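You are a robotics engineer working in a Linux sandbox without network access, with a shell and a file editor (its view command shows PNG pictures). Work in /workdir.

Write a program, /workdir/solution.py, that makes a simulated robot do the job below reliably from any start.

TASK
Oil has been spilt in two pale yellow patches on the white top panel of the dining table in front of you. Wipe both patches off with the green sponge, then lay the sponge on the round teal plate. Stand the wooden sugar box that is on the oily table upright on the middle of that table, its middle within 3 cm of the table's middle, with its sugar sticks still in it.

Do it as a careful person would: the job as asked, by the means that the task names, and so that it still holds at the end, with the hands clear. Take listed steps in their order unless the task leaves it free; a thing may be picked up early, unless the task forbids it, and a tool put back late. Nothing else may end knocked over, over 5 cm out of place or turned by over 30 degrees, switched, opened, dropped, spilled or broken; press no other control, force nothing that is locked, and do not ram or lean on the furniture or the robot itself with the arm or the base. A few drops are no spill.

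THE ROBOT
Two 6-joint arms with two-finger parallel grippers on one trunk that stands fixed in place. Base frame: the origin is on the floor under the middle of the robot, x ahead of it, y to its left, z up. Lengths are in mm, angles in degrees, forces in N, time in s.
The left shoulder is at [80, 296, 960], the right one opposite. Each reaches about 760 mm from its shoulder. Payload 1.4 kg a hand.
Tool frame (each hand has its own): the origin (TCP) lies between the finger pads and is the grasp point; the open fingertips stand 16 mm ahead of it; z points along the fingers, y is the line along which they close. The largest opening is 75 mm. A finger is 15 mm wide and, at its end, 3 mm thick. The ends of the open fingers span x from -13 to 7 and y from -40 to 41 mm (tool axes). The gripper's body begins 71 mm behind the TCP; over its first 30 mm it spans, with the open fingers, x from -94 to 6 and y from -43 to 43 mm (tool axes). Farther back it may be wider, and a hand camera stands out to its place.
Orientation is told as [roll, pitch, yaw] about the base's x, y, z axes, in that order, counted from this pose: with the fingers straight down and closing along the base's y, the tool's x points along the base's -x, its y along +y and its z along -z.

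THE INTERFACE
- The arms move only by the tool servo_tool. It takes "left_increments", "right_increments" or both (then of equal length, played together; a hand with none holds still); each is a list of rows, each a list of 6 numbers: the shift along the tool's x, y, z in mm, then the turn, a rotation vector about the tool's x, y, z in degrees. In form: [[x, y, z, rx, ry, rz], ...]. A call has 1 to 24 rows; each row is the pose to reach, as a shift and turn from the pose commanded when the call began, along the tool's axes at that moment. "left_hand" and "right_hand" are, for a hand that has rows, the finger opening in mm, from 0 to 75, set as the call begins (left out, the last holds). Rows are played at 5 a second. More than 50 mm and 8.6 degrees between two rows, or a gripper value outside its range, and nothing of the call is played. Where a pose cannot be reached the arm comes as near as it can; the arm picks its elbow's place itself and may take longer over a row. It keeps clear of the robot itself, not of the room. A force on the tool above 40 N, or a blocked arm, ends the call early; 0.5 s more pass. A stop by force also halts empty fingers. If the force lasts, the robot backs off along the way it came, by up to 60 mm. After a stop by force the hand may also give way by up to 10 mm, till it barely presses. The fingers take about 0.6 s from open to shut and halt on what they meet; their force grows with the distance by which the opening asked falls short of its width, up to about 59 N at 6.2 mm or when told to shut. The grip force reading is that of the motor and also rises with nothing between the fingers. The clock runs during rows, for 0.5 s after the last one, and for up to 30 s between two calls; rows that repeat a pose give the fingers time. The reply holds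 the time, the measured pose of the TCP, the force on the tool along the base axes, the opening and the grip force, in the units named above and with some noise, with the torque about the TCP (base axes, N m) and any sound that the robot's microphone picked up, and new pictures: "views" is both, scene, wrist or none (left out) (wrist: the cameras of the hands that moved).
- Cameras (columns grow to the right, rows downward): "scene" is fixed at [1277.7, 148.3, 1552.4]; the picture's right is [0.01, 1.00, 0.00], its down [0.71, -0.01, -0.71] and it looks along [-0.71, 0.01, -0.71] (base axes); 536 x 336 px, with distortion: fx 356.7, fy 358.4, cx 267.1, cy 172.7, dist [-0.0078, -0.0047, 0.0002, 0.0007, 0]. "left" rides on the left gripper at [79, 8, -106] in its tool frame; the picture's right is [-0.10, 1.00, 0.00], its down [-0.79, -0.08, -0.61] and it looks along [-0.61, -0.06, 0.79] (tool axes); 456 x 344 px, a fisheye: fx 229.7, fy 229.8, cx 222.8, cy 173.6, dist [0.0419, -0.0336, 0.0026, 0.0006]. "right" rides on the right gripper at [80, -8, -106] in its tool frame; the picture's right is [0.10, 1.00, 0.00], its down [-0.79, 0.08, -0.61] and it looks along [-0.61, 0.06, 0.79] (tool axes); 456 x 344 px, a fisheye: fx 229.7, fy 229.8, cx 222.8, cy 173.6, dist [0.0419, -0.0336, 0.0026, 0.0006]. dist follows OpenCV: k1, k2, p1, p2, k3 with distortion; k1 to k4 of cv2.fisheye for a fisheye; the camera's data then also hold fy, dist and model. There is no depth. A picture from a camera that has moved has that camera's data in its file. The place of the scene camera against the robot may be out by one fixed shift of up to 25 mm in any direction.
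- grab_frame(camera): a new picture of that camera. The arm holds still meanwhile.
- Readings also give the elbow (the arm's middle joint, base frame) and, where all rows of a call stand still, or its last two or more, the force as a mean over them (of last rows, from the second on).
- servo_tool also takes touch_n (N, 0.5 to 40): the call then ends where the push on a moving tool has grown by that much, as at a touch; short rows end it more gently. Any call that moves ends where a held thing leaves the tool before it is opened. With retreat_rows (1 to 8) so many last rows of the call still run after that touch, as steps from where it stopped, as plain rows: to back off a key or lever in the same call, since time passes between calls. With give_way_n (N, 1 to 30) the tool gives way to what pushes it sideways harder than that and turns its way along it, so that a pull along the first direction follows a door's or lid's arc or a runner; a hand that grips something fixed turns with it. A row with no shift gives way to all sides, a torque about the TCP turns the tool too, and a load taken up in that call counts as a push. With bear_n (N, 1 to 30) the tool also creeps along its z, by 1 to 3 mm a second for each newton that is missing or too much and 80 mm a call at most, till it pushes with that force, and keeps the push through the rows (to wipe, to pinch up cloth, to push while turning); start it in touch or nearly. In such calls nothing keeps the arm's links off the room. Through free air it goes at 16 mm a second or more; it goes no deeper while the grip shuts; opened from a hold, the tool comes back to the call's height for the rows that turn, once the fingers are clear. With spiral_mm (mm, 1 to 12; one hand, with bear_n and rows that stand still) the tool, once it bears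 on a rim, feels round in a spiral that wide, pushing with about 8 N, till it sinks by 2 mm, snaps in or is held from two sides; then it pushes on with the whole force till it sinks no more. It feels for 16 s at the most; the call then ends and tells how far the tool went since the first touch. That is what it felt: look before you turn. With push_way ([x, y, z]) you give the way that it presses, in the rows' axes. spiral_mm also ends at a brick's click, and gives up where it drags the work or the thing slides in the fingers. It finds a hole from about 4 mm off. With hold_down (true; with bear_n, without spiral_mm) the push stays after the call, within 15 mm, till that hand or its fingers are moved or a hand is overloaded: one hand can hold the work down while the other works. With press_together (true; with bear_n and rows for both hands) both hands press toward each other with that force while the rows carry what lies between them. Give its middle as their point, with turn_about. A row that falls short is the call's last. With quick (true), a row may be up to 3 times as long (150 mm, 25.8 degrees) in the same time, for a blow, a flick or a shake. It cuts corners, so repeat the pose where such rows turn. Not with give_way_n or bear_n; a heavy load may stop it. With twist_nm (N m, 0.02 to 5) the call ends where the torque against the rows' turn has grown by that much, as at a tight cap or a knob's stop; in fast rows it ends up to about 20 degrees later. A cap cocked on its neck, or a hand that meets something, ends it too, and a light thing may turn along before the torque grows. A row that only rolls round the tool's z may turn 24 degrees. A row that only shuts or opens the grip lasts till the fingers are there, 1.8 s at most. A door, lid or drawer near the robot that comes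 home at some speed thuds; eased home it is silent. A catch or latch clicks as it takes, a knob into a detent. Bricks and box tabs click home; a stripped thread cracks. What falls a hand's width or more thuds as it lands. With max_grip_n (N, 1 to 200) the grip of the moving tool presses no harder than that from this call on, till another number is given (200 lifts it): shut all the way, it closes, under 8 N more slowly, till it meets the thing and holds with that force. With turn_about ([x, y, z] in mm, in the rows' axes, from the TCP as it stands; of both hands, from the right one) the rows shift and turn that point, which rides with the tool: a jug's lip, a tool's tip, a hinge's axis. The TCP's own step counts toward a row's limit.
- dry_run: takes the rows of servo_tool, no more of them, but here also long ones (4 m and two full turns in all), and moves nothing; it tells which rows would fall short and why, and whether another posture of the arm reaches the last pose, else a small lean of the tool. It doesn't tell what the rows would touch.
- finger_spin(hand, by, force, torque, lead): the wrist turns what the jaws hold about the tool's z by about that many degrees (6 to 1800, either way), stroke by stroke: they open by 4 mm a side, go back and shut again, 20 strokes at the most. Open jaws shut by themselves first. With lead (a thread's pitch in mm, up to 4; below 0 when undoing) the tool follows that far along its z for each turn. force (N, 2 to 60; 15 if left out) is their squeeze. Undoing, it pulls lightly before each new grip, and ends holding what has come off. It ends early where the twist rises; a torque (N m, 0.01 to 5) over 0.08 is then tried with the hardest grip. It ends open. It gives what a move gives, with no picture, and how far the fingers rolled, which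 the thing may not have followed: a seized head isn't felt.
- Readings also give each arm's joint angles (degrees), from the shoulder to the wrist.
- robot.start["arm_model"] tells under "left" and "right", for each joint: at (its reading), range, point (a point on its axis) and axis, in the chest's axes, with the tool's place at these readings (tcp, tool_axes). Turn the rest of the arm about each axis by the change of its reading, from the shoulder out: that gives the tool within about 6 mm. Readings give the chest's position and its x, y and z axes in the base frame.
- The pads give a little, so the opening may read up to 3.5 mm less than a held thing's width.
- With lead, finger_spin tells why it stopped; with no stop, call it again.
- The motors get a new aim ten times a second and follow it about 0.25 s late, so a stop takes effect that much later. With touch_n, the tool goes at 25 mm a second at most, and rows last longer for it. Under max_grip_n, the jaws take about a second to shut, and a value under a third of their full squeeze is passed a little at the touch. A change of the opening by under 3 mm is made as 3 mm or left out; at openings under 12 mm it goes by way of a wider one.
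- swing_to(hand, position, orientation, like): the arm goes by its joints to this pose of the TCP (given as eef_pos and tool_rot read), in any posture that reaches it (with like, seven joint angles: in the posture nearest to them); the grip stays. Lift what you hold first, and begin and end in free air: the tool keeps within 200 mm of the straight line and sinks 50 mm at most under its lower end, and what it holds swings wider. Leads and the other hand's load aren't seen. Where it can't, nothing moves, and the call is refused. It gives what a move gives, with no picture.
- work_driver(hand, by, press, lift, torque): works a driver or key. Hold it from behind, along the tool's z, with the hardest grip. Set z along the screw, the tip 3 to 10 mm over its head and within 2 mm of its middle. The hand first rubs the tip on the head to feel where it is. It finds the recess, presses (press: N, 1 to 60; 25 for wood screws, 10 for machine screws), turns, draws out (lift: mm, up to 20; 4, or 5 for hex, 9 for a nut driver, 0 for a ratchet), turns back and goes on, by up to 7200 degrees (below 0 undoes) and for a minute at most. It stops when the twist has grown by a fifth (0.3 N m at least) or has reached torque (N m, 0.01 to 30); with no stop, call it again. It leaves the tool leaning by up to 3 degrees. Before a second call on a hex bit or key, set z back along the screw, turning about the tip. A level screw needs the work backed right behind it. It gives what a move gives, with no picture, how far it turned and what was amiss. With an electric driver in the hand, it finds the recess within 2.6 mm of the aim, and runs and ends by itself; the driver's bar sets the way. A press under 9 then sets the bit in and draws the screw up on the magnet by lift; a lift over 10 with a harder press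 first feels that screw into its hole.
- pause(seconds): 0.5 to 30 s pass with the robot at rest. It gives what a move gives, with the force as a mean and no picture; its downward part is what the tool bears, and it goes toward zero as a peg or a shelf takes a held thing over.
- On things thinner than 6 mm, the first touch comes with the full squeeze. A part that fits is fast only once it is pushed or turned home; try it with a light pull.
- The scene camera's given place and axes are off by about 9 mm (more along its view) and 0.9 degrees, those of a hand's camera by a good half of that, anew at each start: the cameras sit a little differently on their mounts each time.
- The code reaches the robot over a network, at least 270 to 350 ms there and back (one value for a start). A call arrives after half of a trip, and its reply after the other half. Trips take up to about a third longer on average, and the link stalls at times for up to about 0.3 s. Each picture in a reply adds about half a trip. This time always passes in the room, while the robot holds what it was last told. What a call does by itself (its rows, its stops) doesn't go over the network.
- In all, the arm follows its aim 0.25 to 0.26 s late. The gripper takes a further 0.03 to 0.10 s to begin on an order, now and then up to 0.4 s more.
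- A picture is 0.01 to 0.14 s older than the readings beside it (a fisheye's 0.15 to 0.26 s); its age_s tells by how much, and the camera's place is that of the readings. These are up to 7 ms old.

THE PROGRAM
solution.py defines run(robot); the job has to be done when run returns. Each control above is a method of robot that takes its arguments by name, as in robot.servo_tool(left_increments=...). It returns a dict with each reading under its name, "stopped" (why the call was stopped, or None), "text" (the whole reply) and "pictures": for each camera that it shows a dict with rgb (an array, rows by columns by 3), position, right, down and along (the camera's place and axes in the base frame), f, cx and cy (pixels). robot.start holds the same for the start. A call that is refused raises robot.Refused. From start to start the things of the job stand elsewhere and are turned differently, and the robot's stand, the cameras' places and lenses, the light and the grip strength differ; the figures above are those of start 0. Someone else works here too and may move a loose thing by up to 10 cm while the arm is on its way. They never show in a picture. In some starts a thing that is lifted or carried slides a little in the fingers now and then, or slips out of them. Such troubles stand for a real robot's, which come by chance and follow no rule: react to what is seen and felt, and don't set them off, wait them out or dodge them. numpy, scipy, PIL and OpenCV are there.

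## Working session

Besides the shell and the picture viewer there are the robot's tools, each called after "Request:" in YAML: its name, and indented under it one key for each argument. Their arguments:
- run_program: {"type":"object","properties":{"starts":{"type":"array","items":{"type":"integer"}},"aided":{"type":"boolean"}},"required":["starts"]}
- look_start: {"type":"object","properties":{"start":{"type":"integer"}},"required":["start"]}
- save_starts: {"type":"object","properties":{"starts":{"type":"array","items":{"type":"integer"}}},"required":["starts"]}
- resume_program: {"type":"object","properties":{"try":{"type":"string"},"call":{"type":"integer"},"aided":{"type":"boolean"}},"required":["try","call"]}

Start 0 reads:
clock: 0.0
left_eef_pos: [318.2, 235.5, 1021.4]
left_tool_rot: [0.2, -0.3, -0.1]
left_contact_force: [0.1, 0.3, -1.2]
left_ft_torque: [-0.04, -0.02, -0.01]
left_finger_gap: 75.0
left_grip_force: 0.0
left_joint angles: [12.2, 8.5, 0.0, 86.0, 85.3, 90.3, 12.1]
left_elbow: [118.0, 287.0, 1220.9]
right_eef_pos: [287.3, -421.3, 959.2]
right_tool_rot: [-0.5, 0.4, -0.1]
right_contact_force: [0.1, -0.2, 0.9]
right_ft_torque: [-0.01, 0.0, -0.02]
right_finger_gap: 75.0
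right_grip_force: 0.1
right_joint angles: [-23.7, 5.8, 0.0, 103.3, 71.1, 90.6, -23.7]
right_elbow: [102.9, -318.9, 1223.0]
chest position: [0.1, 0.2, 960.0]
chest axes: [[1.0, 0.0, 0.0], [0.0, 1.0, 0.0], [0.0, 0.0, 1.0]]
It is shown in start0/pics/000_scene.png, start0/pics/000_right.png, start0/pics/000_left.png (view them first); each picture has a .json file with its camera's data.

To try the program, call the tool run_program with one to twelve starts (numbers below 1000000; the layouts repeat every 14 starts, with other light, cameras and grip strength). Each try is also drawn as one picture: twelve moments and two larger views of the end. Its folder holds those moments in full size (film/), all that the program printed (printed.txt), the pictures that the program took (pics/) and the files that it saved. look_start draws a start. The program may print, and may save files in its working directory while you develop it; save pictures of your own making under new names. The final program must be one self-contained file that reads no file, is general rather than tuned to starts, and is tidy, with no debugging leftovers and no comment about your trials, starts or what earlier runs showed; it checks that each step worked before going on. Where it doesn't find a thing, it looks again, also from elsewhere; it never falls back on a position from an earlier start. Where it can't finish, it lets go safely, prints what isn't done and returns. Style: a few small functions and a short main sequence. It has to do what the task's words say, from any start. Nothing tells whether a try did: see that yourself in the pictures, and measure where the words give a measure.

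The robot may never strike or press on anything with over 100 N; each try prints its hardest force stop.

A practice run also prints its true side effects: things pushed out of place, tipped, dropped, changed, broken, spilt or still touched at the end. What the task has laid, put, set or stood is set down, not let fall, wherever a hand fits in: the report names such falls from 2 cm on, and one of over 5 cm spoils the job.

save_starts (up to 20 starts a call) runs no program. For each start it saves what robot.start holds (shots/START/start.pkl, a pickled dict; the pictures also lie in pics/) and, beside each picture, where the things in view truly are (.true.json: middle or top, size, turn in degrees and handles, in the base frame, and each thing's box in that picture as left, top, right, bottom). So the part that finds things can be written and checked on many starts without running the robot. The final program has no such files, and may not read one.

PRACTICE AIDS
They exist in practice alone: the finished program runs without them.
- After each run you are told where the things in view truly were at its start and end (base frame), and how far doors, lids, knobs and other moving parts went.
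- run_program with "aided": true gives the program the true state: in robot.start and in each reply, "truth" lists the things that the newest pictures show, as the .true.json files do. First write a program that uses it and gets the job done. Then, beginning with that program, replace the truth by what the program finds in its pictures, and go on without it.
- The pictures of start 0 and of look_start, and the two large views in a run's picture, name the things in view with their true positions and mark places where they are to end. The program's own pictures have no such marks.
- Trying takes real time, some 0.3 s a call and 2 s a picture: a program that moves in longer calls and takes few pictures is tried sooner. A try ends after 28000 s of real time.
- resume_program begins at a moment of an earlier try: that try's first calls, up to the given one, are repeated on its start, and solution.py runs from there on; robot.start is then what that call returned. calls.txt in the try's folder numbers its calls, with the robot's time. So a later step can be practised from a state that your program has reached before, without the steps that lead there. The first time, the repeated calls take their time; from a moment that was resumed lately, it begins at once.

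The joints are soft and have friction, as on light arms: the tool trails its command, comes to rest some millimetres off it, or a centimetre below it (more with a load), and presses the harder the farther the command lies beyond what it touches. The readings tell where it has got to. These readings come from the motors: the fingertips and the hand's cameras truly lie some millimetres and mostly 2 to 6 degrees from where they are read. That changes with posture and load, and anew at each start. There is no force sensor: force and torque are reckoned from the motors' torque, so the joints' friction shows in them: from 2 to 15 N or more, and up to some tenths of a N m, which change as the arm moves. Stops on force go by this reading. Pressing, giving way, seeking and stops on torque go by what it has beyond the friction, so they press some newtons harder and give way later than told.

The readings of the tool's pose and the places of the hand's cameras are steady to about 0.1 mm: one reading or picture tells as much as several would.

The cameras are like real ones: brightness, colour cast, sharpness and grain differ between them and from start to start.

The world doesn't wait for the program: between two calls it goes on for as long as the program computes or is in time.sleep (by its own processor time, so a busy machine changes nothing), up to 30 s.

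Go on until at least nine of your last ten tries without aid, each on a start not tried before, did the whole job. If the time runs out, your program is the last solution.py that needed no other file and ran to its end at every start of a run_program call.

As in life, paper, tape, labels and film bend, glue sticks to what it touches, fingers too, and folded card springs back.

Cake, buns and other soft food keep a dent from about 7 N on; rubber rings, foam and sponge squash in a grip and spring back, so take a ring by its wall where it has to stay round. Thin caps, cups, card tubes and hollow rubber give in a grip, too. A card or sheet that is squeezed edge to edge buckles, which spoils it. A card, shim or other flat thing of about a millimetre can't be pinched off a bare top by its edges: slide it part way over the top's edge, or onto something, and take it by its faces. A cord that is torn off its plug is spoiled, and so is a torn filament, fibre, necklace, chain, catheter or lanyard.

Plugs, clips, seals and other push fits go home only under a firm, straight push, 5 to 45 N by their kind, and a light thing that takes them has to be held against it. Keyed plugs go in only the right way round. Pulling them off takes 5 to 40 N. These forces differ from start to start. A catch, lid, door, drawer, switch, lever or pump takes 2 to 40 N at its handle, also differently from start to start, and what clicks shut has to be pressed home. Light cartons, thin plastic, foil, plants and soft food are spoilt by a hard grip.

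```bash
cd /workdir; ls -laR . | head -50; for f in start0/pics/*.json; do echo $f; cat $f; echo; done; nproc; python3 -c "import cv2, numpy, scipy; print(cv2.__version__, numpy.__version__, scipy.__version__)"
```

```text
.:
total 16
drwxr-xr-x  4 agent agent 4096 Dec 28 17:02 .
drwxr-xr-x 22 root  root  4096 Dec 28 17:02 ..
drwxr-xr-x  2 agent agent 4096 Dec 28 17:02 pics
drwxr-xr-x  3 agent agent 4096 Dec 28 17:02 start0

./pics:
total 8
drwxr-xr-x 2 agent agent 4096 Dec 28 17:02 .
drwxr-xr-x 4 agent agent 4096 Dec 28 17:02 ..

./start0:
total 12
drwxr-xr-x 3 agent agent 4096 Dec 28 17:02 .
drwxr-xr-x 4 agent agent 4096 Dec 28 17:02 ..
drwxr-xr-x 2 agent agent 4096 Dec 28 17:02 pics

./start0/pics:
total 736
drwxr-xr-x 2 agent agent   4096 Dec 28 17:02 .
drwxr-xr-x 3 agent agent   4096 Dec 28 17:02 ..
-rw-r--r-- 1 agent agent    272 Jan  1  1970 000_left.json
-rw-r--r-- 1 agent agent 240055 Jan  1  1970 000_left.png
-rw-r--r-- 1 agent agent    272 Jan  1  1970 000_right.json
-rw-r--r-- 1 agent agent 202199 Jan  1  1970 000_right.png
-rw-r--r-- 1 agent agent    274 Jan  1  1970 000_scene.json
-rw-r--r-- 1 agent agent 286630 Jan  1  1970 000_scene.png
start0/pics/000_left.json
{"position": [237.8, 242.5, 1126.4], "right": [0.0989, 0.9951, 0.0043], "down": [0.784, -0.0806, 0.6155], "along": [0.6128, -0.0575, -0.7882], "f": 229.7, "cx": 222.8, "cy": 173.6, "fy": 229.8, "dist": [0.0419, -0.0336, 0.0026, 0.0006], "model": "fisheye", "age_s": 0.169}
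start0/pics/000_right.json
{"position": [208.7, -427.3, 1067.4], "right": [-0.0963, 0.9953, -0.008], "down": [0.7918, 0.0814, 0.6054], "along": [0.6032, 0.052, -0.7959], "f": 229.7, "cx": 222.8, "cy": 173.6, "fy": 229.8, "dist": [0.0419, -0.0336, 0.0026, 0.0006], "model": "fisheye", "age_s": 0.189}
start0/pics/000_scene.json
{"position": [1277.7, 148.3, 1552.4], "right": [0.0105, 0.9999, 0.0], "down": [0.706, -0.0074, -0.7081], "along": [-0.7081, 0.0074, -0.7061], "f": 356.7, "cx": 267.1, "cy": 172.7, "fy": 358.4, "dist": [-0.0078, -0.0047, 0.0002, 0.0007, 0], "model": "radial", "age_s": 0.016}
2
4.12.0 2.3.5 1.16.1
```

View /workdir/start0/pics/000_scene.png

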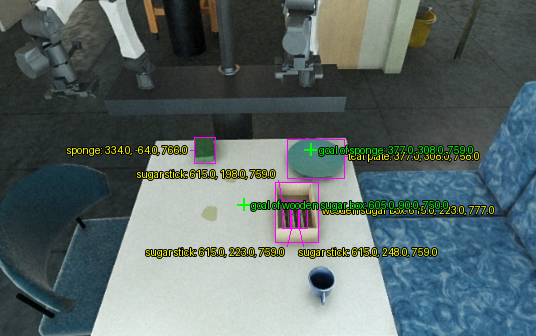

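View /workdir/start0/pics/000_left.png

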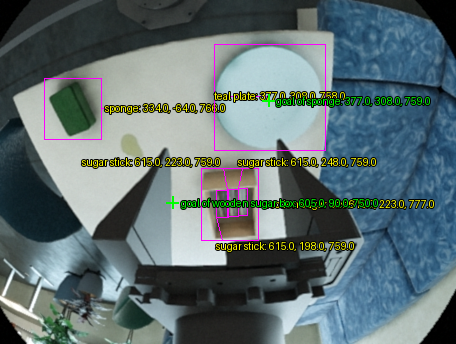

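View /workdir/start0/pics/000_right.png

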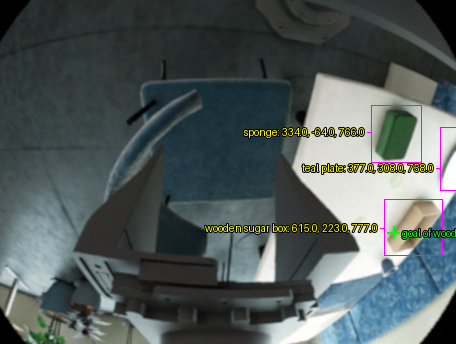

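Request:
save_starts:
  starts: [0,1,2,3,4,5,6,7,8,9,10,11,12,13,14,15,16,17,18,19]

```text
shots/0: start.pkl, pics/000_scene.true.json, pics/000_right.true.json, pics/000_left.true.json
shots/1: start.pkl, pics/000_scene.true.json, pics/000_right.true.json, pics/000_left.true.json
shots/2: start.pkl, pics/000_scene.true.json, pics/000_right.true.json, pics/000_left.true.json
shots/3: start.pkl, pics/000_scene.true.json, pics/000_right.true.json, pics/000_left.true.json
shots/4: start.pkl, pics/000_scene.true.json, pics/000_right.true.json, pics/000_left.true.json
shots/5: start.pkl, pics/000_scene.true.json, pics/000_right.true.json, pics/000_left.true.json
shots/6: start.pkl, pics/000_scene.true.json, pics/000_right.true.json, pics/000_left.true.json
shots/7: start.pkl, pics/000_scene.true.json, pics/000_right.true.json, pics/000_left.true.json
shots/8: start.pkl, pics/000_scene.true.json, pics/000_right.true.json, pics/000_left.true.json
shots/9: start.pkl, pics/000_scene.true.json, pics/000_right.true.json, pics/000_left.true.json
shots/10: start.pkl, pics/000_scene.true.json, pics/000_right.true.json, pics/000_left.true.json
shots/11: start.pkl, pics/000_scene.true.json, pics/000_right.true.json, pics/000_left.true.json
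shots/12: start.pkl, pics/000_scene.true.json, pics/000_right.true.json, pics/000_left.true.json
shots/13: start.pkl, pics/000_scene.true.json, pics/000_right.true.json, pics/000_left.true.json
shots/14: start.pkl, pics/000_scene.true.json, pics/000_right.true.json, pics/000_left.true.json
shots/15: start.pkl, pics/000_scene.true.json, pics/000_right.true.json, pics/000_left.true.json
shots/16: start.pkl, pics/000_scene.true.json, pics/000_right.true.json, pics/000_left.true.json
shots/17: start.pkl, pics/000_scene.true.json, pics/000_right.true.json, pics/000_left.true.json
shots/18: start.pkl, pics/000_scene.true.json, pics/000_right.true.json, pics/000_left.true.json
shots/19: start.pkl, pics/000_scene.true.json, pics/000_right.true.json, pics/000_left.true.json
```

```bash
cd /workdir; ls -R shots/0; cat shots/0/pics/000_scene.true.json; echo; python3 -c "
import pickle
d=pickle.load(open('shots/0/start.pkl','rb'))
for k,v in d.items():
    if k=='pictures':
        for c,p in v.items():
            print(c,{a:(b if a!='rgb' else b.shape) for a,b in p.items()})
    else: print(k,':',v)
"
```

```text
shots/0:
pics
start.pkl

shots/0/pics:
000_left.json
000_left.png
000_left.true.json
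000_right.json
000_right.png
000_right.true.json
000_scene.json
000_scene.png
000_scene.true.json
{"time_s": 0.0, "things": [{"name": "sponge", "centre": [334.0, -64.0, 766.0], "corners": [[375.0, -29.0, 753.0], [286.0, -40.0, 753.0], [293.0, -99.0, 753.0], [382.0, -88.0, 753.0]], "top_z": 782.0, "box": [194, 137, 215, 163]}, {"name": "teal plate", "centre": [377.0, 308.0, 758.0], "size": [190.0, 190.0, 16.0], "yaw": 15.0, "tilt": 0, "foot_top_z": [750.0, 766.0], "box": [287, 139, 344, 178]}, {"name": "wooden sugar box", "centre": [615.0, 223.0, 777.0], "size": [170.0, 110.0, 55.0], "yaw": 0.0, "tilt": 0, "foot_top_z": [750.0, 805.0], "box": [275, 182, 318, 242]}, {"name": "first dining table", "top": [605.0, 90.0, 750.0], "size": [640.0, 620.0], "yaw": 0.0}, {"name": "sugar stick", "centre": [615.0, 248.0, 759.0], "size": [100.0, 17.0, 6.0], "yaw": 0.0, "tilt": 0, "foot_top_z": [756.0, 762.0], "box": [299, 201, 307, 228]}, {"name": "sugar stick", "centre": [615.0, 223.0, 759.0], "size": [100.0, 17.0, 6.0], "yaw": 0.0, "tilt": 0, "foot_top_z": [756.0, 762.0], "box": [291, 201, 298, 228]}, {"name": "sugar stick", "centre": [615.0, 198.0, 759.0], "size": [100.0, 17.0, 6.0], "yaw": 0.0, "tilt": 0, "foot_top_z": [756.0, 762.0], "box": [282, 201, 290, 228]}]}
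stopped : None
text : clock: 0.0
left_eef_pos: [318.2, 235.5, 1021.4]
left_tool_rot: [0.2, -0.3, -0.1]
left_contact_force: [0.1, 0.3, -1.2]
left_ft_torque: [-0.04, -0.02, -0.01]
left_finger_gap: 75.0
left_grip_force: 0.0
left_joint angles: [12.2, 8.5, 0.0, 86.0, 85.3, 90.3, 12.1]
left_elbow: [118.0, 287.0, 1220.9]
right_eef_pos: [287.3, -421.3, 959.2]
right_tool_rot: [-0.5, 0.4, -0.1]
right_contact_force: [0.1, -0.2, 0.9]
right_ft_torque: [-0.01, 0.0, -0.02]
right_finger_gap: 75.0
right_grip_force: 0.1
right_joint angles: [-23.7, 5.8, 0.0, 103.3, 71.1, 90.6, -23.7]
right_elbow: [102.9, -318.9, 1223.0]
chest position: [0.1, 0.2, 960.0]
chest axes: [[1.0, 0.0, 0.0], [0.0, 1.0, 0.0], [0.0, 0.0, 1.0]]
clock : 0.0
left_eef_pos : [318.2, 235.5, 1021.4]
left_tool_rot : [0.2, -0.3, -0.1]
left_contact_force : [0.1, 0.3, -1.2]
left_ft_torque : [-0.04, -0.02, -0.01]
left_finger_gap : 75.0
left_grip_force : 0.0
left_joint angles : [12.2, 8.5, 0.0, 86.0, 85.3, 90.3, 12.1]
left_elbow : [118.0, 287.0, 1220.9]
right_eef_pos : [287.3, -421.3, 959.2]
right_tool_rot : [-0.5, 0.4, -0.1]
right_contact_force : [0.1, -0.2, 0.9]
right_ft_torque : [-0.01, 0.0, -0.02]
right_finger_gap : 75.0
right_grip_force : 0.1
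right_joint angles : [-23.7, 5.8, 0.0, 103.3, 71.1, 90.6, -23.7]
right_elbow : [102.9, -318.9, 1223.0]
chest position : [0.1, 0.2, 960.0]
chest axes : [[1.0, 0.0, 0.0], [0.0, 1.0, 0.0], [0.0, 0.0, 1.0]]
scene {'position': array([1277.7,  148.3, 1552.4]), 'right': array([0.0105, 0.9999, 0.    ]), 'down': array([ 0.706 , -0.0074, -0.7081]), 'along': array([-0.7081,  0.0074, -0.7061]), 'f': 356.7, 'cx': 267.1, 'cy': 172.7, 'fy': 358.4, 'dist': array([-0.0078, -0.0047,  0.0002,  0.0007,  0.    ]), 'model': 'radial', 'age_s': 0.016, 'rgb': (336, 536, 3)}
right {'position': array([ 208.7, -427.3, 1067.4]), 'right': array([-0.0963,  0.9953, -0.008 ]), 'down': array([0.7918, 0.0814, 0.6054]), 'along': array([ 0.6032,  0.052 , -0.7959]), 'f': 229.7, 'cx': 222.8, 'cy': 173.6, 'fy': 229.8, 'dist': array([ 0.0419, -0.0336,  0.0026,  0.0006]), 'model': 'fisheye', 'age_s': 0.189, 'rgb': (344, 456, 3)}
left {'position': array([ 237.8,  242.5, 1126.4]), 'right': array([0.0989, 0.9951, 0.0043]), 'down': array([ 0.784 , -0.0806,  0.6155]), 'along': array([ 0.6128, -0.0575, -0.7882]), 'f': 229.7, 'cx': 222.8, 'cy': 173.6, 'fy': 229.8, 'dist': array([ 0.0419, -0.0336,  0.0026,  0.0006]), 'model': 'fisheye', 'age_s': 0.169, 'rgb': (344, 456, 3)}
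arm_model : {'left': {'at': [12.23, 8.48, 0.0, 85.95, 85.31, 90.28, 12.15], 'range': [[-148.0, 173.0], [-88.0, 118.0], [0.0, 0.0], [2.0, 175.0], [-88.0, 88.0], [2.0, 178.0], [-118.0, 118.0]], 'point': [[60.0, 300.0, -40.9], [79.5, 295.7, 0.0], [79.5, 295.7, 0.0], [117.6, 287.5, 261.1], [360.8, 234.8, 302.0], [399.8, 226.3, 228.2], [361.4, 234.9, 192.7]], 'axis': [[0.0, 0.0, -1.0], [0.2119, 0.9773, 0.0], [0.0, 0.0, 0.0], [0.2119, 0.9773, 0.0], [0.2119, 0.9773, 0.0], [0.9773, -0.2119, 0.0045], [-0.0055, -0.0039, 1.0]], 'slides': [False, False, False, False, False, False, False], 'tcp': [318.1, 235.4, 61.5], 'tool_axes': [[-1.0, 0.0014, -0.0055], [0.0014, 1.0, 0.0039], [0.0055, 0.0039, -1.0]]}, 'right': {'at': [-23.72, 5.82, 0.0, 103.27, 71.08, 90.63, -23.67], 'range': [[-148.0, 173.0], [-88.0, 118.0], [0.0, 0.0], [2.0, 175.0], [-88.0, 88.0], [2.0, 178.0], [-118.0, 118.0]], 'point': [[60.0, -300.0, -40.9], [78.3, -308.0, 0.0], [78.3, -308.0, 0.0], [102.8, -318.8, 262.6], [332.8, -419.8, 239.2], [368.7, -435.7, 165.1], [332.3, -420.1, 129.9]], 'axis': [[0.0, 0.0, 1.0], [0.4023, 0.9155, 0.0], [0.0, 0.0, 0.0], [0.4023, 0.9155, 0.0], [0.4023, 0.9155, 0.0], [-0.9155, 0.4023, 0.003], [-0.0072, -0.0088, -0.9999]], 'slides': [False, False, False, False, False, False, False], 'tcp': [287.4, -421.2, -0.8], 'tool_axes': [[-1.0, 0.001, 0.0072], [0.0009, 1.0, -0.0088], [-0.0072, -0.0088, -0.9999]]}}
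```

```bash
cd /workdir; mkdir -p dev; cat > dev/montage.py <<'E'
import pickle,numpy as np,cv2,sys
def load(s): return pickle.load(open(f'/workdir/shots/{s}/start.pkl','rb'))
if __name__=='__main__':
    cam=sys.argv[1]; out=sys.argv[2]; ss=[int(x) for x in sys.argv[3:]]
    ims=[]
    for s in ss:
        im=load(s)['pictures'][cam]['rgb'][:,:,::-1].copy()
        cv2.putText(im,str(s),(5,20),0,0.7,(0,0,255),2); ims.append(im)
    while len(ims)%3: ims.append(np.zeros_like(ims[0]))
    cv2.imwrite(out,np.vstack([np.hstack(ims[i:i+3]) for i in range(0,len(ims),3)]))
E
python3 dev/montage.py scene dev/m1.png 0 1 2 3 4 5 6 7 8; python3 dev/montage.py scene dev/m2.png 9 10 11 12 13 14 15 16 17
```

```text
(no output)
```

View /workdir/dev/m1.png

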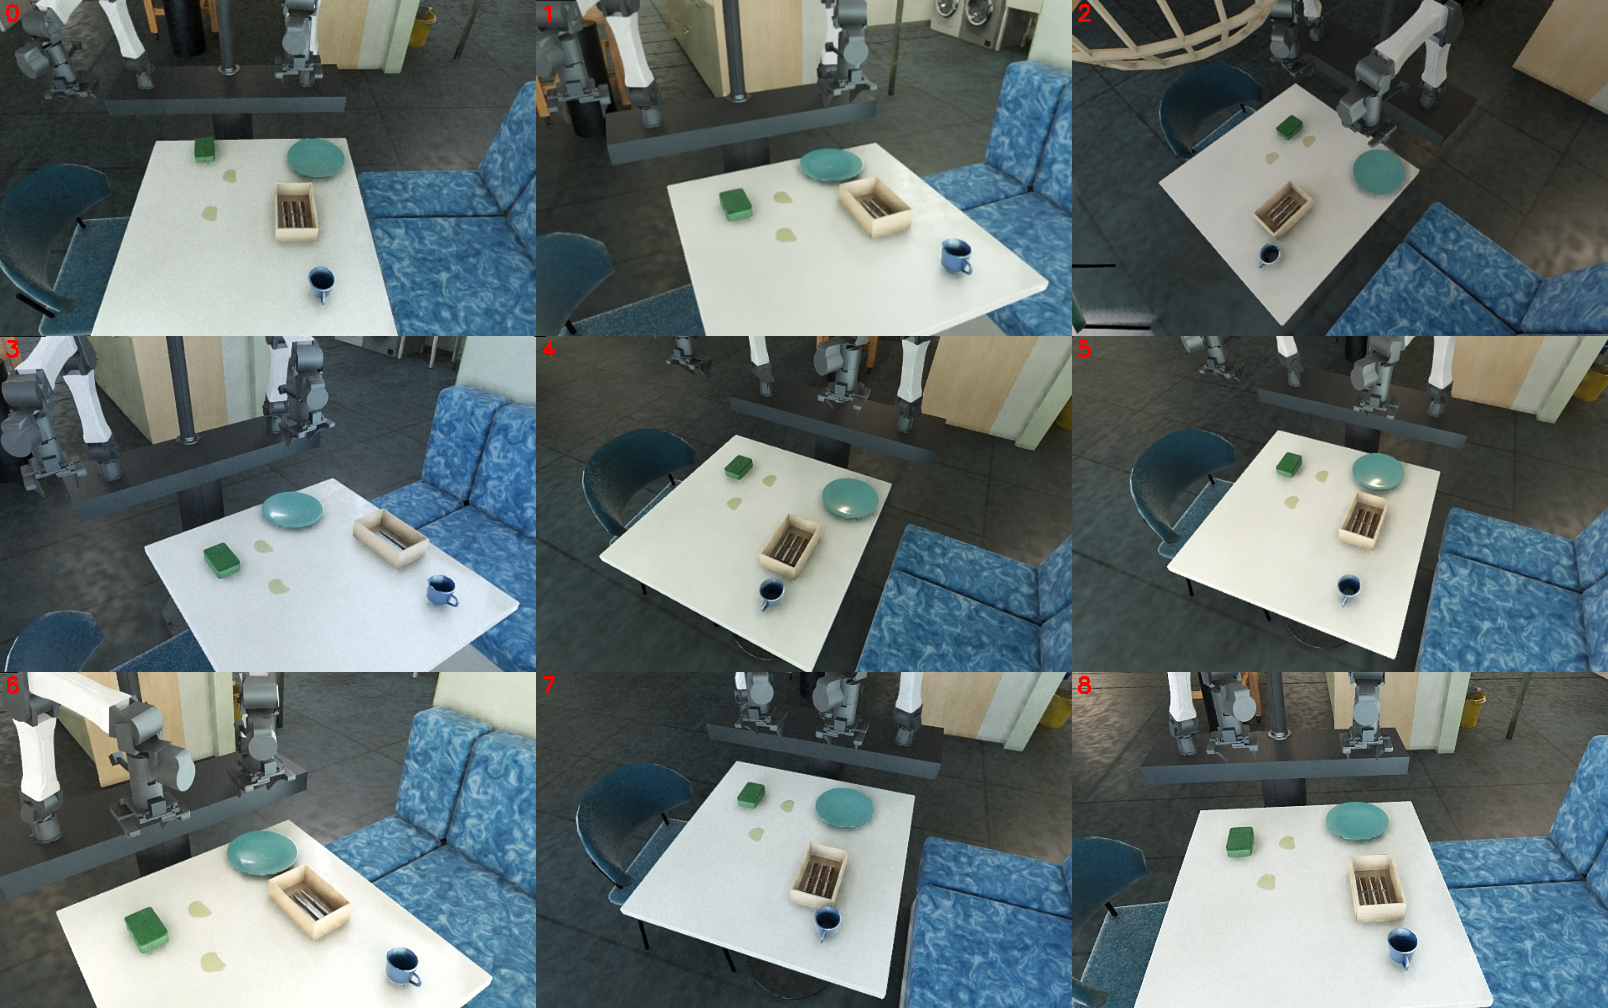

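View /workdir/dev/m2.png

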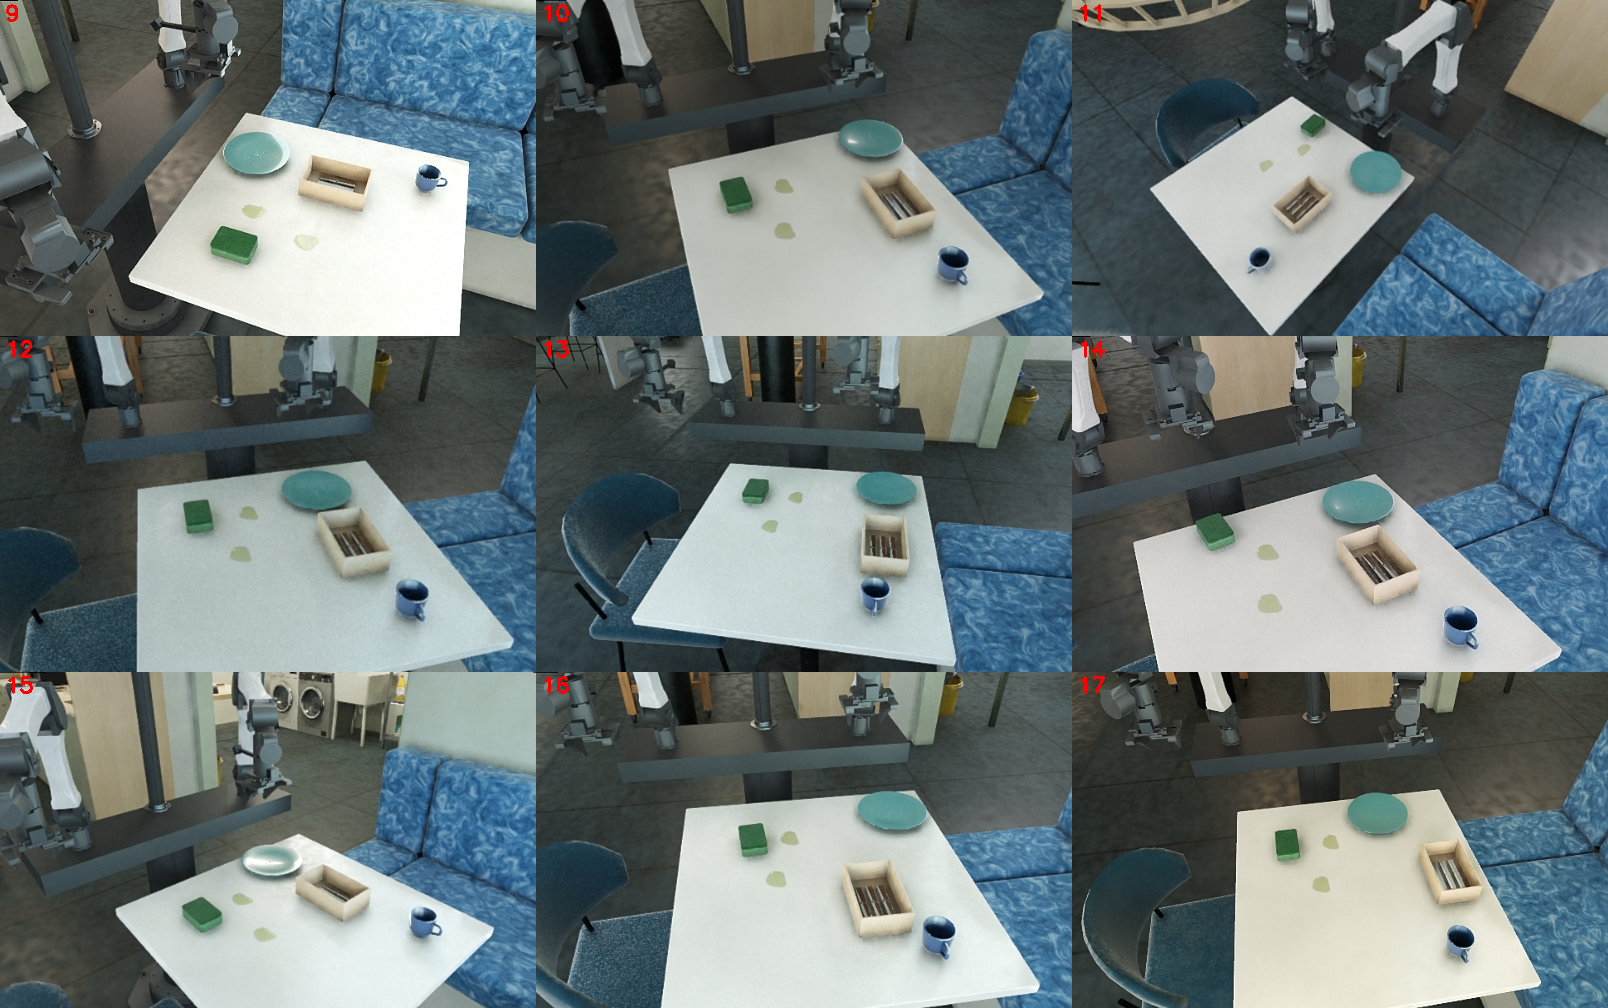

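```bash
cd /workdir; python3 -c "
import json,pickle
for s in range(20):
    t=json.load(open(f'shots/{s}/pics/000_scene.true.json'))['things']
    d=pickle.load(open(f'shots/{s}/start.pkl','rb'))
    print(s, 'L',d['left_eef_pos'],'R',d['right_eef_pos'],'cam',d['pictures']['scene']['position'], d['pictures']['scene']['f'], d['chest position'])
    for x in t:
        if x['name']=='sugar stick': continue
        print('    ',{k:v for k,v in x.items() if k not in('box','tilt')})
"
```

```text
0 L [318.2, 235.5, 1021.4] R [287.3, -421.3, 959.2] cam [1277.7  148.3 1552.4] 356.7 [0.1, 0.2, 960.0]
     {'name': 'sponge', 'centre': [334.0, -64.0, 766.0], 'corners': [[375.0, -29.0, 753.0], [286.0, -40.0, 753.0], [293.0, -99.0, 753.0], [382.0, -88.0, 753.0]], 'top_z': 782.0}
     {'name': 'teal plate', 'centre': [377.0, 308.0, 758.0], 'size': [190.0, 190.0, 16.0], 'yaw': 15.0, 'foot_top_z': [750.0, 766.0]}
     {'name': 'wooden sugar box', 'centre': [615.0, 223.0, 777.0], 'size': [170.0, 110.0, 55.0], 'yaw': 0.0, 'foot_top_z': [750.0, 805.0]}
     {'name': 'first dining table', 'top': [605.0, 90.0, 750.0], 'size': [640.0, 620.0], 'yaw': 0.0}
1 L [348.2, 184.2, 962.0] R [271.3, -455.2, 996.9] cam [1352.4 -333.6 1399.9] 426.7 [0.1, -0.1, 960.1]
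     {'name': 'sponge', 'centre': [450.0, -150.0, 766.0], 'corners': [[495.0, -120.0, 753.0], [405.0, -120.0, 753.0], [405.0, -180.0, 753.0], [495.0, -180.0, 753.0]], 'top_z': 782.0}
     {'name': 'teal plate', 'centre': [355.0, 168.0, 758.0], 'size': [190.0, 190.0, 16.0], 'yaw': 19.0, 'foot_top_z': [750.0, 766.0]}
     {'name': 'wooden sugar box', 'centre': [606.0, 164.0, 777.0], 'size': [170.0, 110.0, 55.0], 'yaw': 0.0, 'foot_top_z': [750.0, 805.0]}
     {'name': 'first dining table', 'top': [605.0, 40.0, 750.0], 'size': [640.0, 620.0], 'yaw': 0.0}
2 L [369.9, 281.4, 961.3] R [321.8, -91.6, 961.7] cam [ 857.5  564.8 1656.7] 278.4 [-0.1, -0.2, 960.1]
     {'name': 'sponge', 'centre': [459.0, -67.0, 766.0], 'corners': [[502.0, -34.0, 753.0], [412.0, -40.0, 753.0], [416.0, -100.0, 753.0], [506.0, -94.0, 753.0]], 'top_z': 782.0}
     {'name': 'teal plate', 'centre': [375.0, 323.0, 758.0], 'size': [190.0, 190.0, 16.0], 'yaw': 72.0, 'foot_top_z': [750.0, 766.0]}
     {'name': 'wooden sugar box', 'centre': [712.0, 183.0, 777.0], 'size': [170.0, 110.0, 55.0], 'yaw': 0.0, 'foot_top_z': [750.0, 805.0]}
     {'name': 'first dining table', 'top': [605.0, 90.0, 750.0], 'size': [640.0, 620.0], 'yaw': 0.0}
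3 L [342.2, 198.8, 961.3] R [274.4, -451.3, 981.6] cam [1280.4 -462.7 1495.9] 416.3 [0.1, 0.0, 959.8]
     {'name': 'sponge', 'centre': [500.0, -150.0, 766.0], 'corners': [[545.0, -120.0, 753.0], [455.0, -120.0, 753.0], [455.0, -180.0, 753.0], [545.0, -180.0, 753.0]], 'top_z': 782.0}
     {'name': 'teal plate', 'centre': [406.0, 141.0, 758.0], 'size': [190.0, 190.0, 16.0], 'yaw': -93.0, 'foot_top_z': [750.0, 766.0]}
     {'name': 'wooden sugar box', 'centre': [679.0, 273.0, 777.0], 'size': [170.0, 110.0, 55.0], 'yaw': 0.0, 'foot_top_z': [750.0, 805.0]}
     {'name': 'first dining table', 'top': [655.0, 40.0, 750.0], 'size': [640.0, 620.0], 'yaw': 0.0}
4 L [302.3, 137.9, 1018.7] R [260.4, -466.0, 989.7] cam [1153.1  396.  1502.2] 304.9 [0.0, 0.1, 960.1]
     {'name': 'sponge', 'centre': [450.0, -200.0, 766.0], 'corners': [[495.0, -170.0, 753.0], [405.0, -170.0, 753.0], [405.0, -230.0, 753.0], [495.0, -230.0, 753.0]], 'top_z': 782.0}
     {'name': 'teal plate', 'centre': [409.0, 221.0, 758.0], 'size': [190.0, 190.0, 16.0], 'yaw': 46.0, 'foot_top_z': [750.0, 766.0]}
     {'name': 'wooden sugar box', 'centre': [680.0, 141.0, 777.0], 'size': [170.0, 110.0, 55.0], 'yaw': 0.0, 'foot_top_z': [750.0, 805.0]}
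     {'name': 'first dining table', 'top': [605.0, -10.0, 750.0], 'size': [640.0, 620.0], 'yaw': 0.0}
5 L [306.8, 128.7, 961.9] R [271.7, -454.8, 959.5] cam [1191.   317.5 1566.3] 312.0 [-0.1, 0.0, 959.8]
     {'name': 'sponge', 'centre': [450.0, -150.0, 766.0], 'corners': [[495.0, -120.0, 753.0], [405.0, -120.0, 753.0], [405.0, -180.0, 753.0], [495.0, -180.0, 753.0]], 'top_z': 782.0}
     {'name': 'teal plate', 'centre': [359.0, 164.0, 758.0], 'size': [190.0, 190.0, 16.0], 'yaw': -178.0, 'foot_top_z': [750.0, 766.0]}
     {'name': 'wooden sugar box', 'centre': [599.0, 187.0, 777.0], 'size': [170.0, 110.0, 55.0], 'yaw': 0.0, 'foot_top_z': [750.0, 805.0]}
     {'name': 'first dining table', 'top': [605.0, 40.0, 750.0], 'size': [640.0, 620.0], 'yaw': 0.0}
6 L [303.2, 142.4, 961.9] R [312.6, -127.1, 965.2] cam [1110.9 -361.9 1517.6] 452.5 [0.0, 0.0, 960.1]
     {'name': 'sponge', 'centre': [400.0, -200.0, 766.0], 'corners': [[445.0, -170.0, 753.0], [355.0, -170.0, 753.0], [355.0, -230.0, 753.0], [445.0, -230.0, 753.0]], 'top_z': 782.0}
     {'name': 'teal plate', 'centre': [313.0, 165.0, 758.0], 'size': [190.0, 190.0, 16.0], 'yaw': 66.0, 'foot_top_z': [750.0, 766.0]}
     {'name': 'wooden sugar box', 'centre': [537.0, 142.0, 777.0], 'size': [170.0, 110.0, 55.0], 'yaw': 0.0, 'foot_top_z': [750.0, 805.0]}
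     {'name': 'first dining table', 'top': [555.0, -10.0, 750.0], 'size': [640.0, 620.0], 'yaw': 0.0}
7 L [305.0, 133.2, 961.7] R [313.2, -111.6, 961.5] cam [1172.5  289.3 1499.9] 327.1 [0.0, 0.1, 959.9]
     {'name': 'sponge', 'centre': [400.0, -150.0, 766.0], 'corners': [[445.0, -120.0, 753.0], [355.0, -120.0, 753.0], [355.0, -180.0, 753.0], [445.0, -180.0, 753.0]], 'top_z': 782.0}
     {'name': 'teal plate', 'centre': [358.0, 162.0, 758.0], 'size': [190.0, 190.0, 16.0], 'yaw': 86.0, 'foot_top_z': [750.0, 766.0]}
     {'name': 'wooden sugar box', 'centre': [659.0, 166.0, 777.0], 'size': [170.0, 110.0, 55.0], 'yaw': 0.0, 'foot_top_z': [750.0, 805.0]}
     {'name': 'first dining table', 'top': [555.0, 40.0, 750.0], 'size': [640.0, 620.0], 'yaw': 0.0}
8 L [342.9, 246.8, 961.0] R [322.4, -85.8, 961.4] cam [1298.8   99.4 1455.5] 381.3 [-0.0, 0.0, 959.9]
     {'name': 'sponge', 'centre': [450.0, -100.0, 766.0], 'corners': [[495.0, -70.0, 753.0], [405.0, -70.0, 753.0], [405.0, -130.0, 753.0], [495.0, -130.0, 753.0]], 'top_z': 782.0}
     {'name': 'teal plate', 'centre': [371.0, 236.0, 758.0], 'size': [190.0, 190.0, 16.0], 'yaw': 155.0, 'foot_top_z': [750.0, 766.0]}
     {'name': 'wooden sugar box', 'centre': [661.0, 245.0, 777.0], 'size': [170.0, 110.0, 55.0], 'yaw': 0.0, 'foot_top_z': [750.0, 805.0]}
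     {'name': 'first dining table', 'top': [605.0, 90.0, 750.0], 'size': [640.0, 620.0], 'yaw': 0.0}
9 L [254.7, 94.8, 1023.8] R [268.6, -456.6, 960.2] cam [ 743.1 -762.2 1591.8] 452.5 [0.0, 0.1, 960.0]
     {'name': 'sponge', 'centre': [450.0, -150.0, 766.0], 'corners': [[495.0, -120.0, 753.0], [405.0, -120.0, 753.0], [405.0, -180.0, 753.0], [495.0, -180.0, 753.0]], 'top_z': 782.0}
     {'name': 'teal plate', 'centre': [374.0, 184.0, 758.0], 'size': [190.0, 190.0, 16.0], 'yaw': -111.0, 'foot_top_z': [750.0, 766.0]}
     {'name': 'wooden sugar box', 'centre': [618.0, 128.0, 777.0], 'size': [170.0, 110.0, 55.0], 'yaw': 0.0, 'foot_top_z': [750.0, 805.0]}
     {'name': 'first dining table', 'top': [605.0, 40.0, 750.0], 'size': [640.0, 620.0], 'yaw': 0.0}
10 L [349.0, 183.9, 961.6] R [278.7, -444.6, 960.0] cam [1262.8 -264.3 1516.1] 432.2 [0.1, 0.0, 960.2]
     {'name': 'sponge', 'centre': [450.0, -150.0, 766.0], 'corners': [[495.0, -120.0, 753.0], [405.0, -120.0, 753.0], [405.0, -180.0, 753.0], [495.0, -180.0, 753.0]], 'top_z': 782.0}
     {'name': 'teal plate', 'centre': [345.0, 287.0, 758.0], 'size': [190.0, 190.0, 16.0], 'yaw': -107.0, 'foot_top_z': [750.0, 766.0]}
     {'name': 'wooden sugar box', 'centre': [626.0, 212.0, 777.0], 'size': [170.0, 110.0, 55.0], 'yaw': 0.0, 'foot_top_z': [750.0, 805.0]}
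     {'name': 'first dining table', 'top': [605.0, 40.0, 750.0], 'size': [640.0, 620.0], 'yaw': 0.0}
11 L [352.4, 234.2, 960.9] R [314.7, -107.8, 961.9] cam [ 955.9  568.  1606.8] 279.8 [0.2, 0.0, 959.9]
     {'name': 'sponge', 'centre': [388.0, -77.0, 766.0], 'corners': [[429.0, -42.0, 753.0], [340.0, -52.0, 753.0], [347.0, -112.0, 753.0], [436.0, -102.0, 753.0]], 'top_z': 782.0}
     {'name': 'teal plate', 'centre': [395.0, 261.0, 758.0], 'size': [190.0, 190.0, 16.0], 'yaw': -14.0, 'foot_top_z': [750.0, 766.0]}
     {'name': 'wooden sugar box', 'centre': [674.0, 167.0, 777.0], 'size': [170.0, 110.0, 55.0], 'yaw': 0.0, 'foot_top_z': [750.0, 805.0]}
     {'name': 'first dining table', 'top': [655.0, 40.0, 750.0], 'size': [640.0, 620.0], 'yaw': 0.0}
12 L [313.0, 116.3, 963.4] R [272.1, -455.0, 959.4] cam [1374.9 -171.8 1440.4] 452.5 [-0.1, 0.0, 959.8]
     {'name': 'sponge', 'centre': [450.0, -150.0, 766.0], 'corners': [[495.0, -120.0, 753.0], [405.0, -120.0, 753.0], [405.0, -180.0, 753.0], [495.0, -180.0, 753.0]], 'top_z': 782.0}
     {'name': 'teal plate', 'centre': [398.0, 176.0, 758.0], 'size': [190.0, 190.0, 16.0], 'yaw': 92.0, 'foot_top_z': [750.0, 766.0]}
     {'name': 'wooden sugar box', 'centre': [640.0, 180.0, 777.0], 'size': [170.0, 110.0, 55.0], 'yaw': 0.0, 'foot_top_z': [750.0, 805.0]}
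     {'name': 'first dining table', 'top': [605.0, 40.0, 750.0], 'size': [640.0, 620.0], 'yaw': 0.0}
13 L [278.3, 187.1, 1009.5] R [289.2, -422.0, 959.1] cam [1374.5  206.1 1399.3] 372.3 [-0.0, 0.1, 960.1]
     {'name': 'sponge', 'centre': [450.0, -100.0, 766.0], 'corners': [[495.0, -70.0, 753.0], [405.0, -70.0, 753.0], [405.0, -130.0, 753.0], [495.0, -130.0, 753.0]], 'top_z': 782.0}
     {'name': 'teal plate', 'centre': [372.0, 305.0, 758.0], 'size': [190.0, 190.0, 16.0], 'yaw': -157.0, 'foot_top_z': [750.0, 766.0]}
     {'name': 'wooden sugar box', 'centre': [660.0, 293.0, 777.0], 'size': [170.0, 110.0, 55.0], 'yaw': 0.0, 'foot_top_z': [750.0, 805.0]}
     {'name': 'first dining table', 'top': [605.0, 90.0, 750.0], 'size': [640.0, 620.0], 'yaw': 0.0}
14 L [338.8, 203.8, 961.6] R [261.4, -79.7, 997.5] cam [1233.2 -166.2 1466.6] 452.5 [0.1, 0.1, 959.9]
     {'name': 'sponge', 'centre': [334.0, -64.0, 766.0], 'corners': [[375.0, -29.0, 753.0], [286.0, -40.0, 753.0], [293.0, -99.0, 753.0], [382.0, -88.0, 753.0]], 'top_z': 782.0}
     {'name': 'teal plate', 'centre': [377.0, 308.0, 758.0], 'size': [190.0, 190.0, 16.0], 'yaw': 15.0, 'foot_top_z': [750.0, 766.0]}
     {'name': 'wooden sugar box', 'centre': [615.0, 223.0, 777.0], 'size': [170.0, 110.0, 55.0], 'yaw': 0.0, 'foot_top_z': [750.0, 805.0]}
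     {'name': 'first dining table', 'top': [605.0, 90.0, 750.0], 'size': [640.0, 620.0], 'yaw': 0.0}
15 L [303.7, 140.8, 962.0] R [267.7, -453.1, 960.0] cam [1198.5 -589.6 1420.6] 418.6 [0.1, -0.1, 959.8]
     {'name': 'sponge', 'centre': [450.0, -150.0, 766.0], 'corners': [[495.0, -120.0, 753.0], [405.0, -120.0, 753.0], [405.0, -180.0, 753.0], [495.0, -180.0, 753.0]], 'top_z': 782.0}
     {'name': 'teal plate', 'centre': [355.0, 168.0, 758.0], 'size': [190.0, 190.0, 16.0], 'yaw': 19.0, 'foot_top_z': [750.0, 766.0]}
     {'name': 'wooden sugar box', 'centre': [606.0, 164.0, 777.0], 'size': [170.0, 110.0, 55.0], 'yaw': 0.0, 'foot_top_z': [750.0, 805.0]}
     {'name': 'first dining table', 'top': [605.0, 40.0, 750.0], 'size': [640.0, 620.0], 'yaw': 0.0}
16 L [318.2, 236.4, 1009.6] R [286.0, -426.9, 958.8] cam [1354.8  -61.7 1459. ] 444.2 [0.2, -0.2, 960.2]
     {'name': 'sponge', 'centre': [459.0, -67.0, 766.0], 'corners': [[502.0, -34.0, 753.0], [412.0, -40.0, 753.0], [416.0, -100.0, 753.0], [506.0, -94.0, 753.0]], 'top_z': 782.0}
     {'name': 'teal plate', 'centre': [375.0, 323.0, 758.0], 'size': [190.0, 190.0, 16.0], 'yaw': 72.0, 'foot_top_z': [750.0, 766.0]}
     {'name': 'wooden sugar box', 'centre': [712.0, 183.0, 777.0], 'size': [170.0, 110.0, 55.0], 'yaw': 0.0, 'foot_top_z': [750.0, 805.0]}
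     {'name': 'first dining table', 'top': [605.0, 90.0, 750.0], 'size': [640.0, 620.0], 'yaw': 0.0}
17 L [335.8, 209.5, 961.7] R [273.6, -452.0, 997.3] cam [1294.1 -115.6 1609.8] 394.0 [-0.0, -0.2, 960.1]
     {'name': 'sponge', 'centre': [500.0, -150.0, 766.0], 'corners': [[545.0, -120.0, 753.0], [455.0, -120.0, 753.0], [455.0, -180.0, 753.0], [545.0, -180.0, 753.0]], 'top_z': 782.0}
     {'name': 'teal plate', 'centre': [406.0, 141.0, 758.0], 'size': [190.0, 190.0, 16.0], 'yaw': -93.0, 'foot_top_z': [750.0, 766.0]}
     {'name': 'wooden sugar box', 'centre': [679.0, 273.0, 777.0], 'size': [170.0, 110.0, 55.0], 'yaw': 0.0, 'foot_top_z': [750.0, 805.0]}
     {'name': 'first dining table', 'top': [655.0, 40.0, 750.0], 'size': [640.0, 620.0], 'yaw': 0.0}
18 L [307.6, 126.1, 961.9] R [298.5, -145.9, 1027.6] cam [ 661.1 -524.2 1642.3] 440.6 [-0.2, 0.2, 960.1]
     {'name': 'sponge', 'centre': [450.0, -200.0, 766.0], 'corners': [[495.0, -170.0, 753.0], [405.0, -170.0, 753.0], [405.0, -230.0, 753.0], [495.0, -230.0, 753.0]], 'top_z': 782.0}
     {'name': 'teal plate', 'centre': [409.0, 221.0, 758.0], 'size': [190.0, 190.0, 16.0], 'yaw': 46.0, 'foot_top_z': [750.0, 766.0]}
     {'name': 'wooden sugar box', 'centre': [680.0, 141.0, 777.0], 'size': [170.0, 110.0, 55.0], 'yaw': 0.0, 'foot_top_z': [750.0, 805.0]}
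     {'name': 'first dining table', 'top': [605.0, -10.0, 750.0], 'size': [640.0, 620.0], 'yaw': 0.0}
19 L [346.4, 187.7, 961.9] R [268.9, -452.3, 959.4] cam [1169.3 -366.4 1611.3] 452.5 [0.1, -0.0, 959.9]
     {'name': 'sponge', 'centre': [450.0, -150.0, 766.0], 'corners': [[495.0, -120.0, 753.0], [405.0, -120.0, 753.0], [405.0, -180.0, 753.0], [495.0, -180.0, 753.0]], 'top_z': 782.0}
     {'name': 'teal plate', 'centre': [359.0, 164.0, 758.0], 'size': [190.0, 190.0, 16.0], 'yaw': -178.0, 'foot_top_z': [750.0, 766.0]}
     {'name': 'wooden sugar box', 'centre': [599.0, 187.0, 777.0], 'size': [170.0, 110.0, 55.0], 'yaw': 0.0, 'foot_top_z': [750.0, 805.0]}
     {'name': 'first dining table', 'top': [605.0, 40.0, 750.0], 'size': [640.0, 620.0], 'yaw': 0.0}
```

```bash
cd /workdir; python3 dev/montage.py left dev/m1.png 0 1 2 3 4 5 6 7 8; python3 dev/montage.py right dev/m2.png 0 1 2 6 7 8 11 14 18
python3 -c "
import cv2,numpy as np
a=cv2.imread('shots/6/pics/000_scene.png')[0:170,0:330]
b=cv2.imread('shots/9/pics/000_scene.png')[100:336,0:330]
cv2.imwrite('dev/z.png',cv2.resize(np.vstack([a,b]),None,fx=3.5,fy=3.5,interpolation=cv2.INTER_CUBIC))
"
```

```text
(no output)
```

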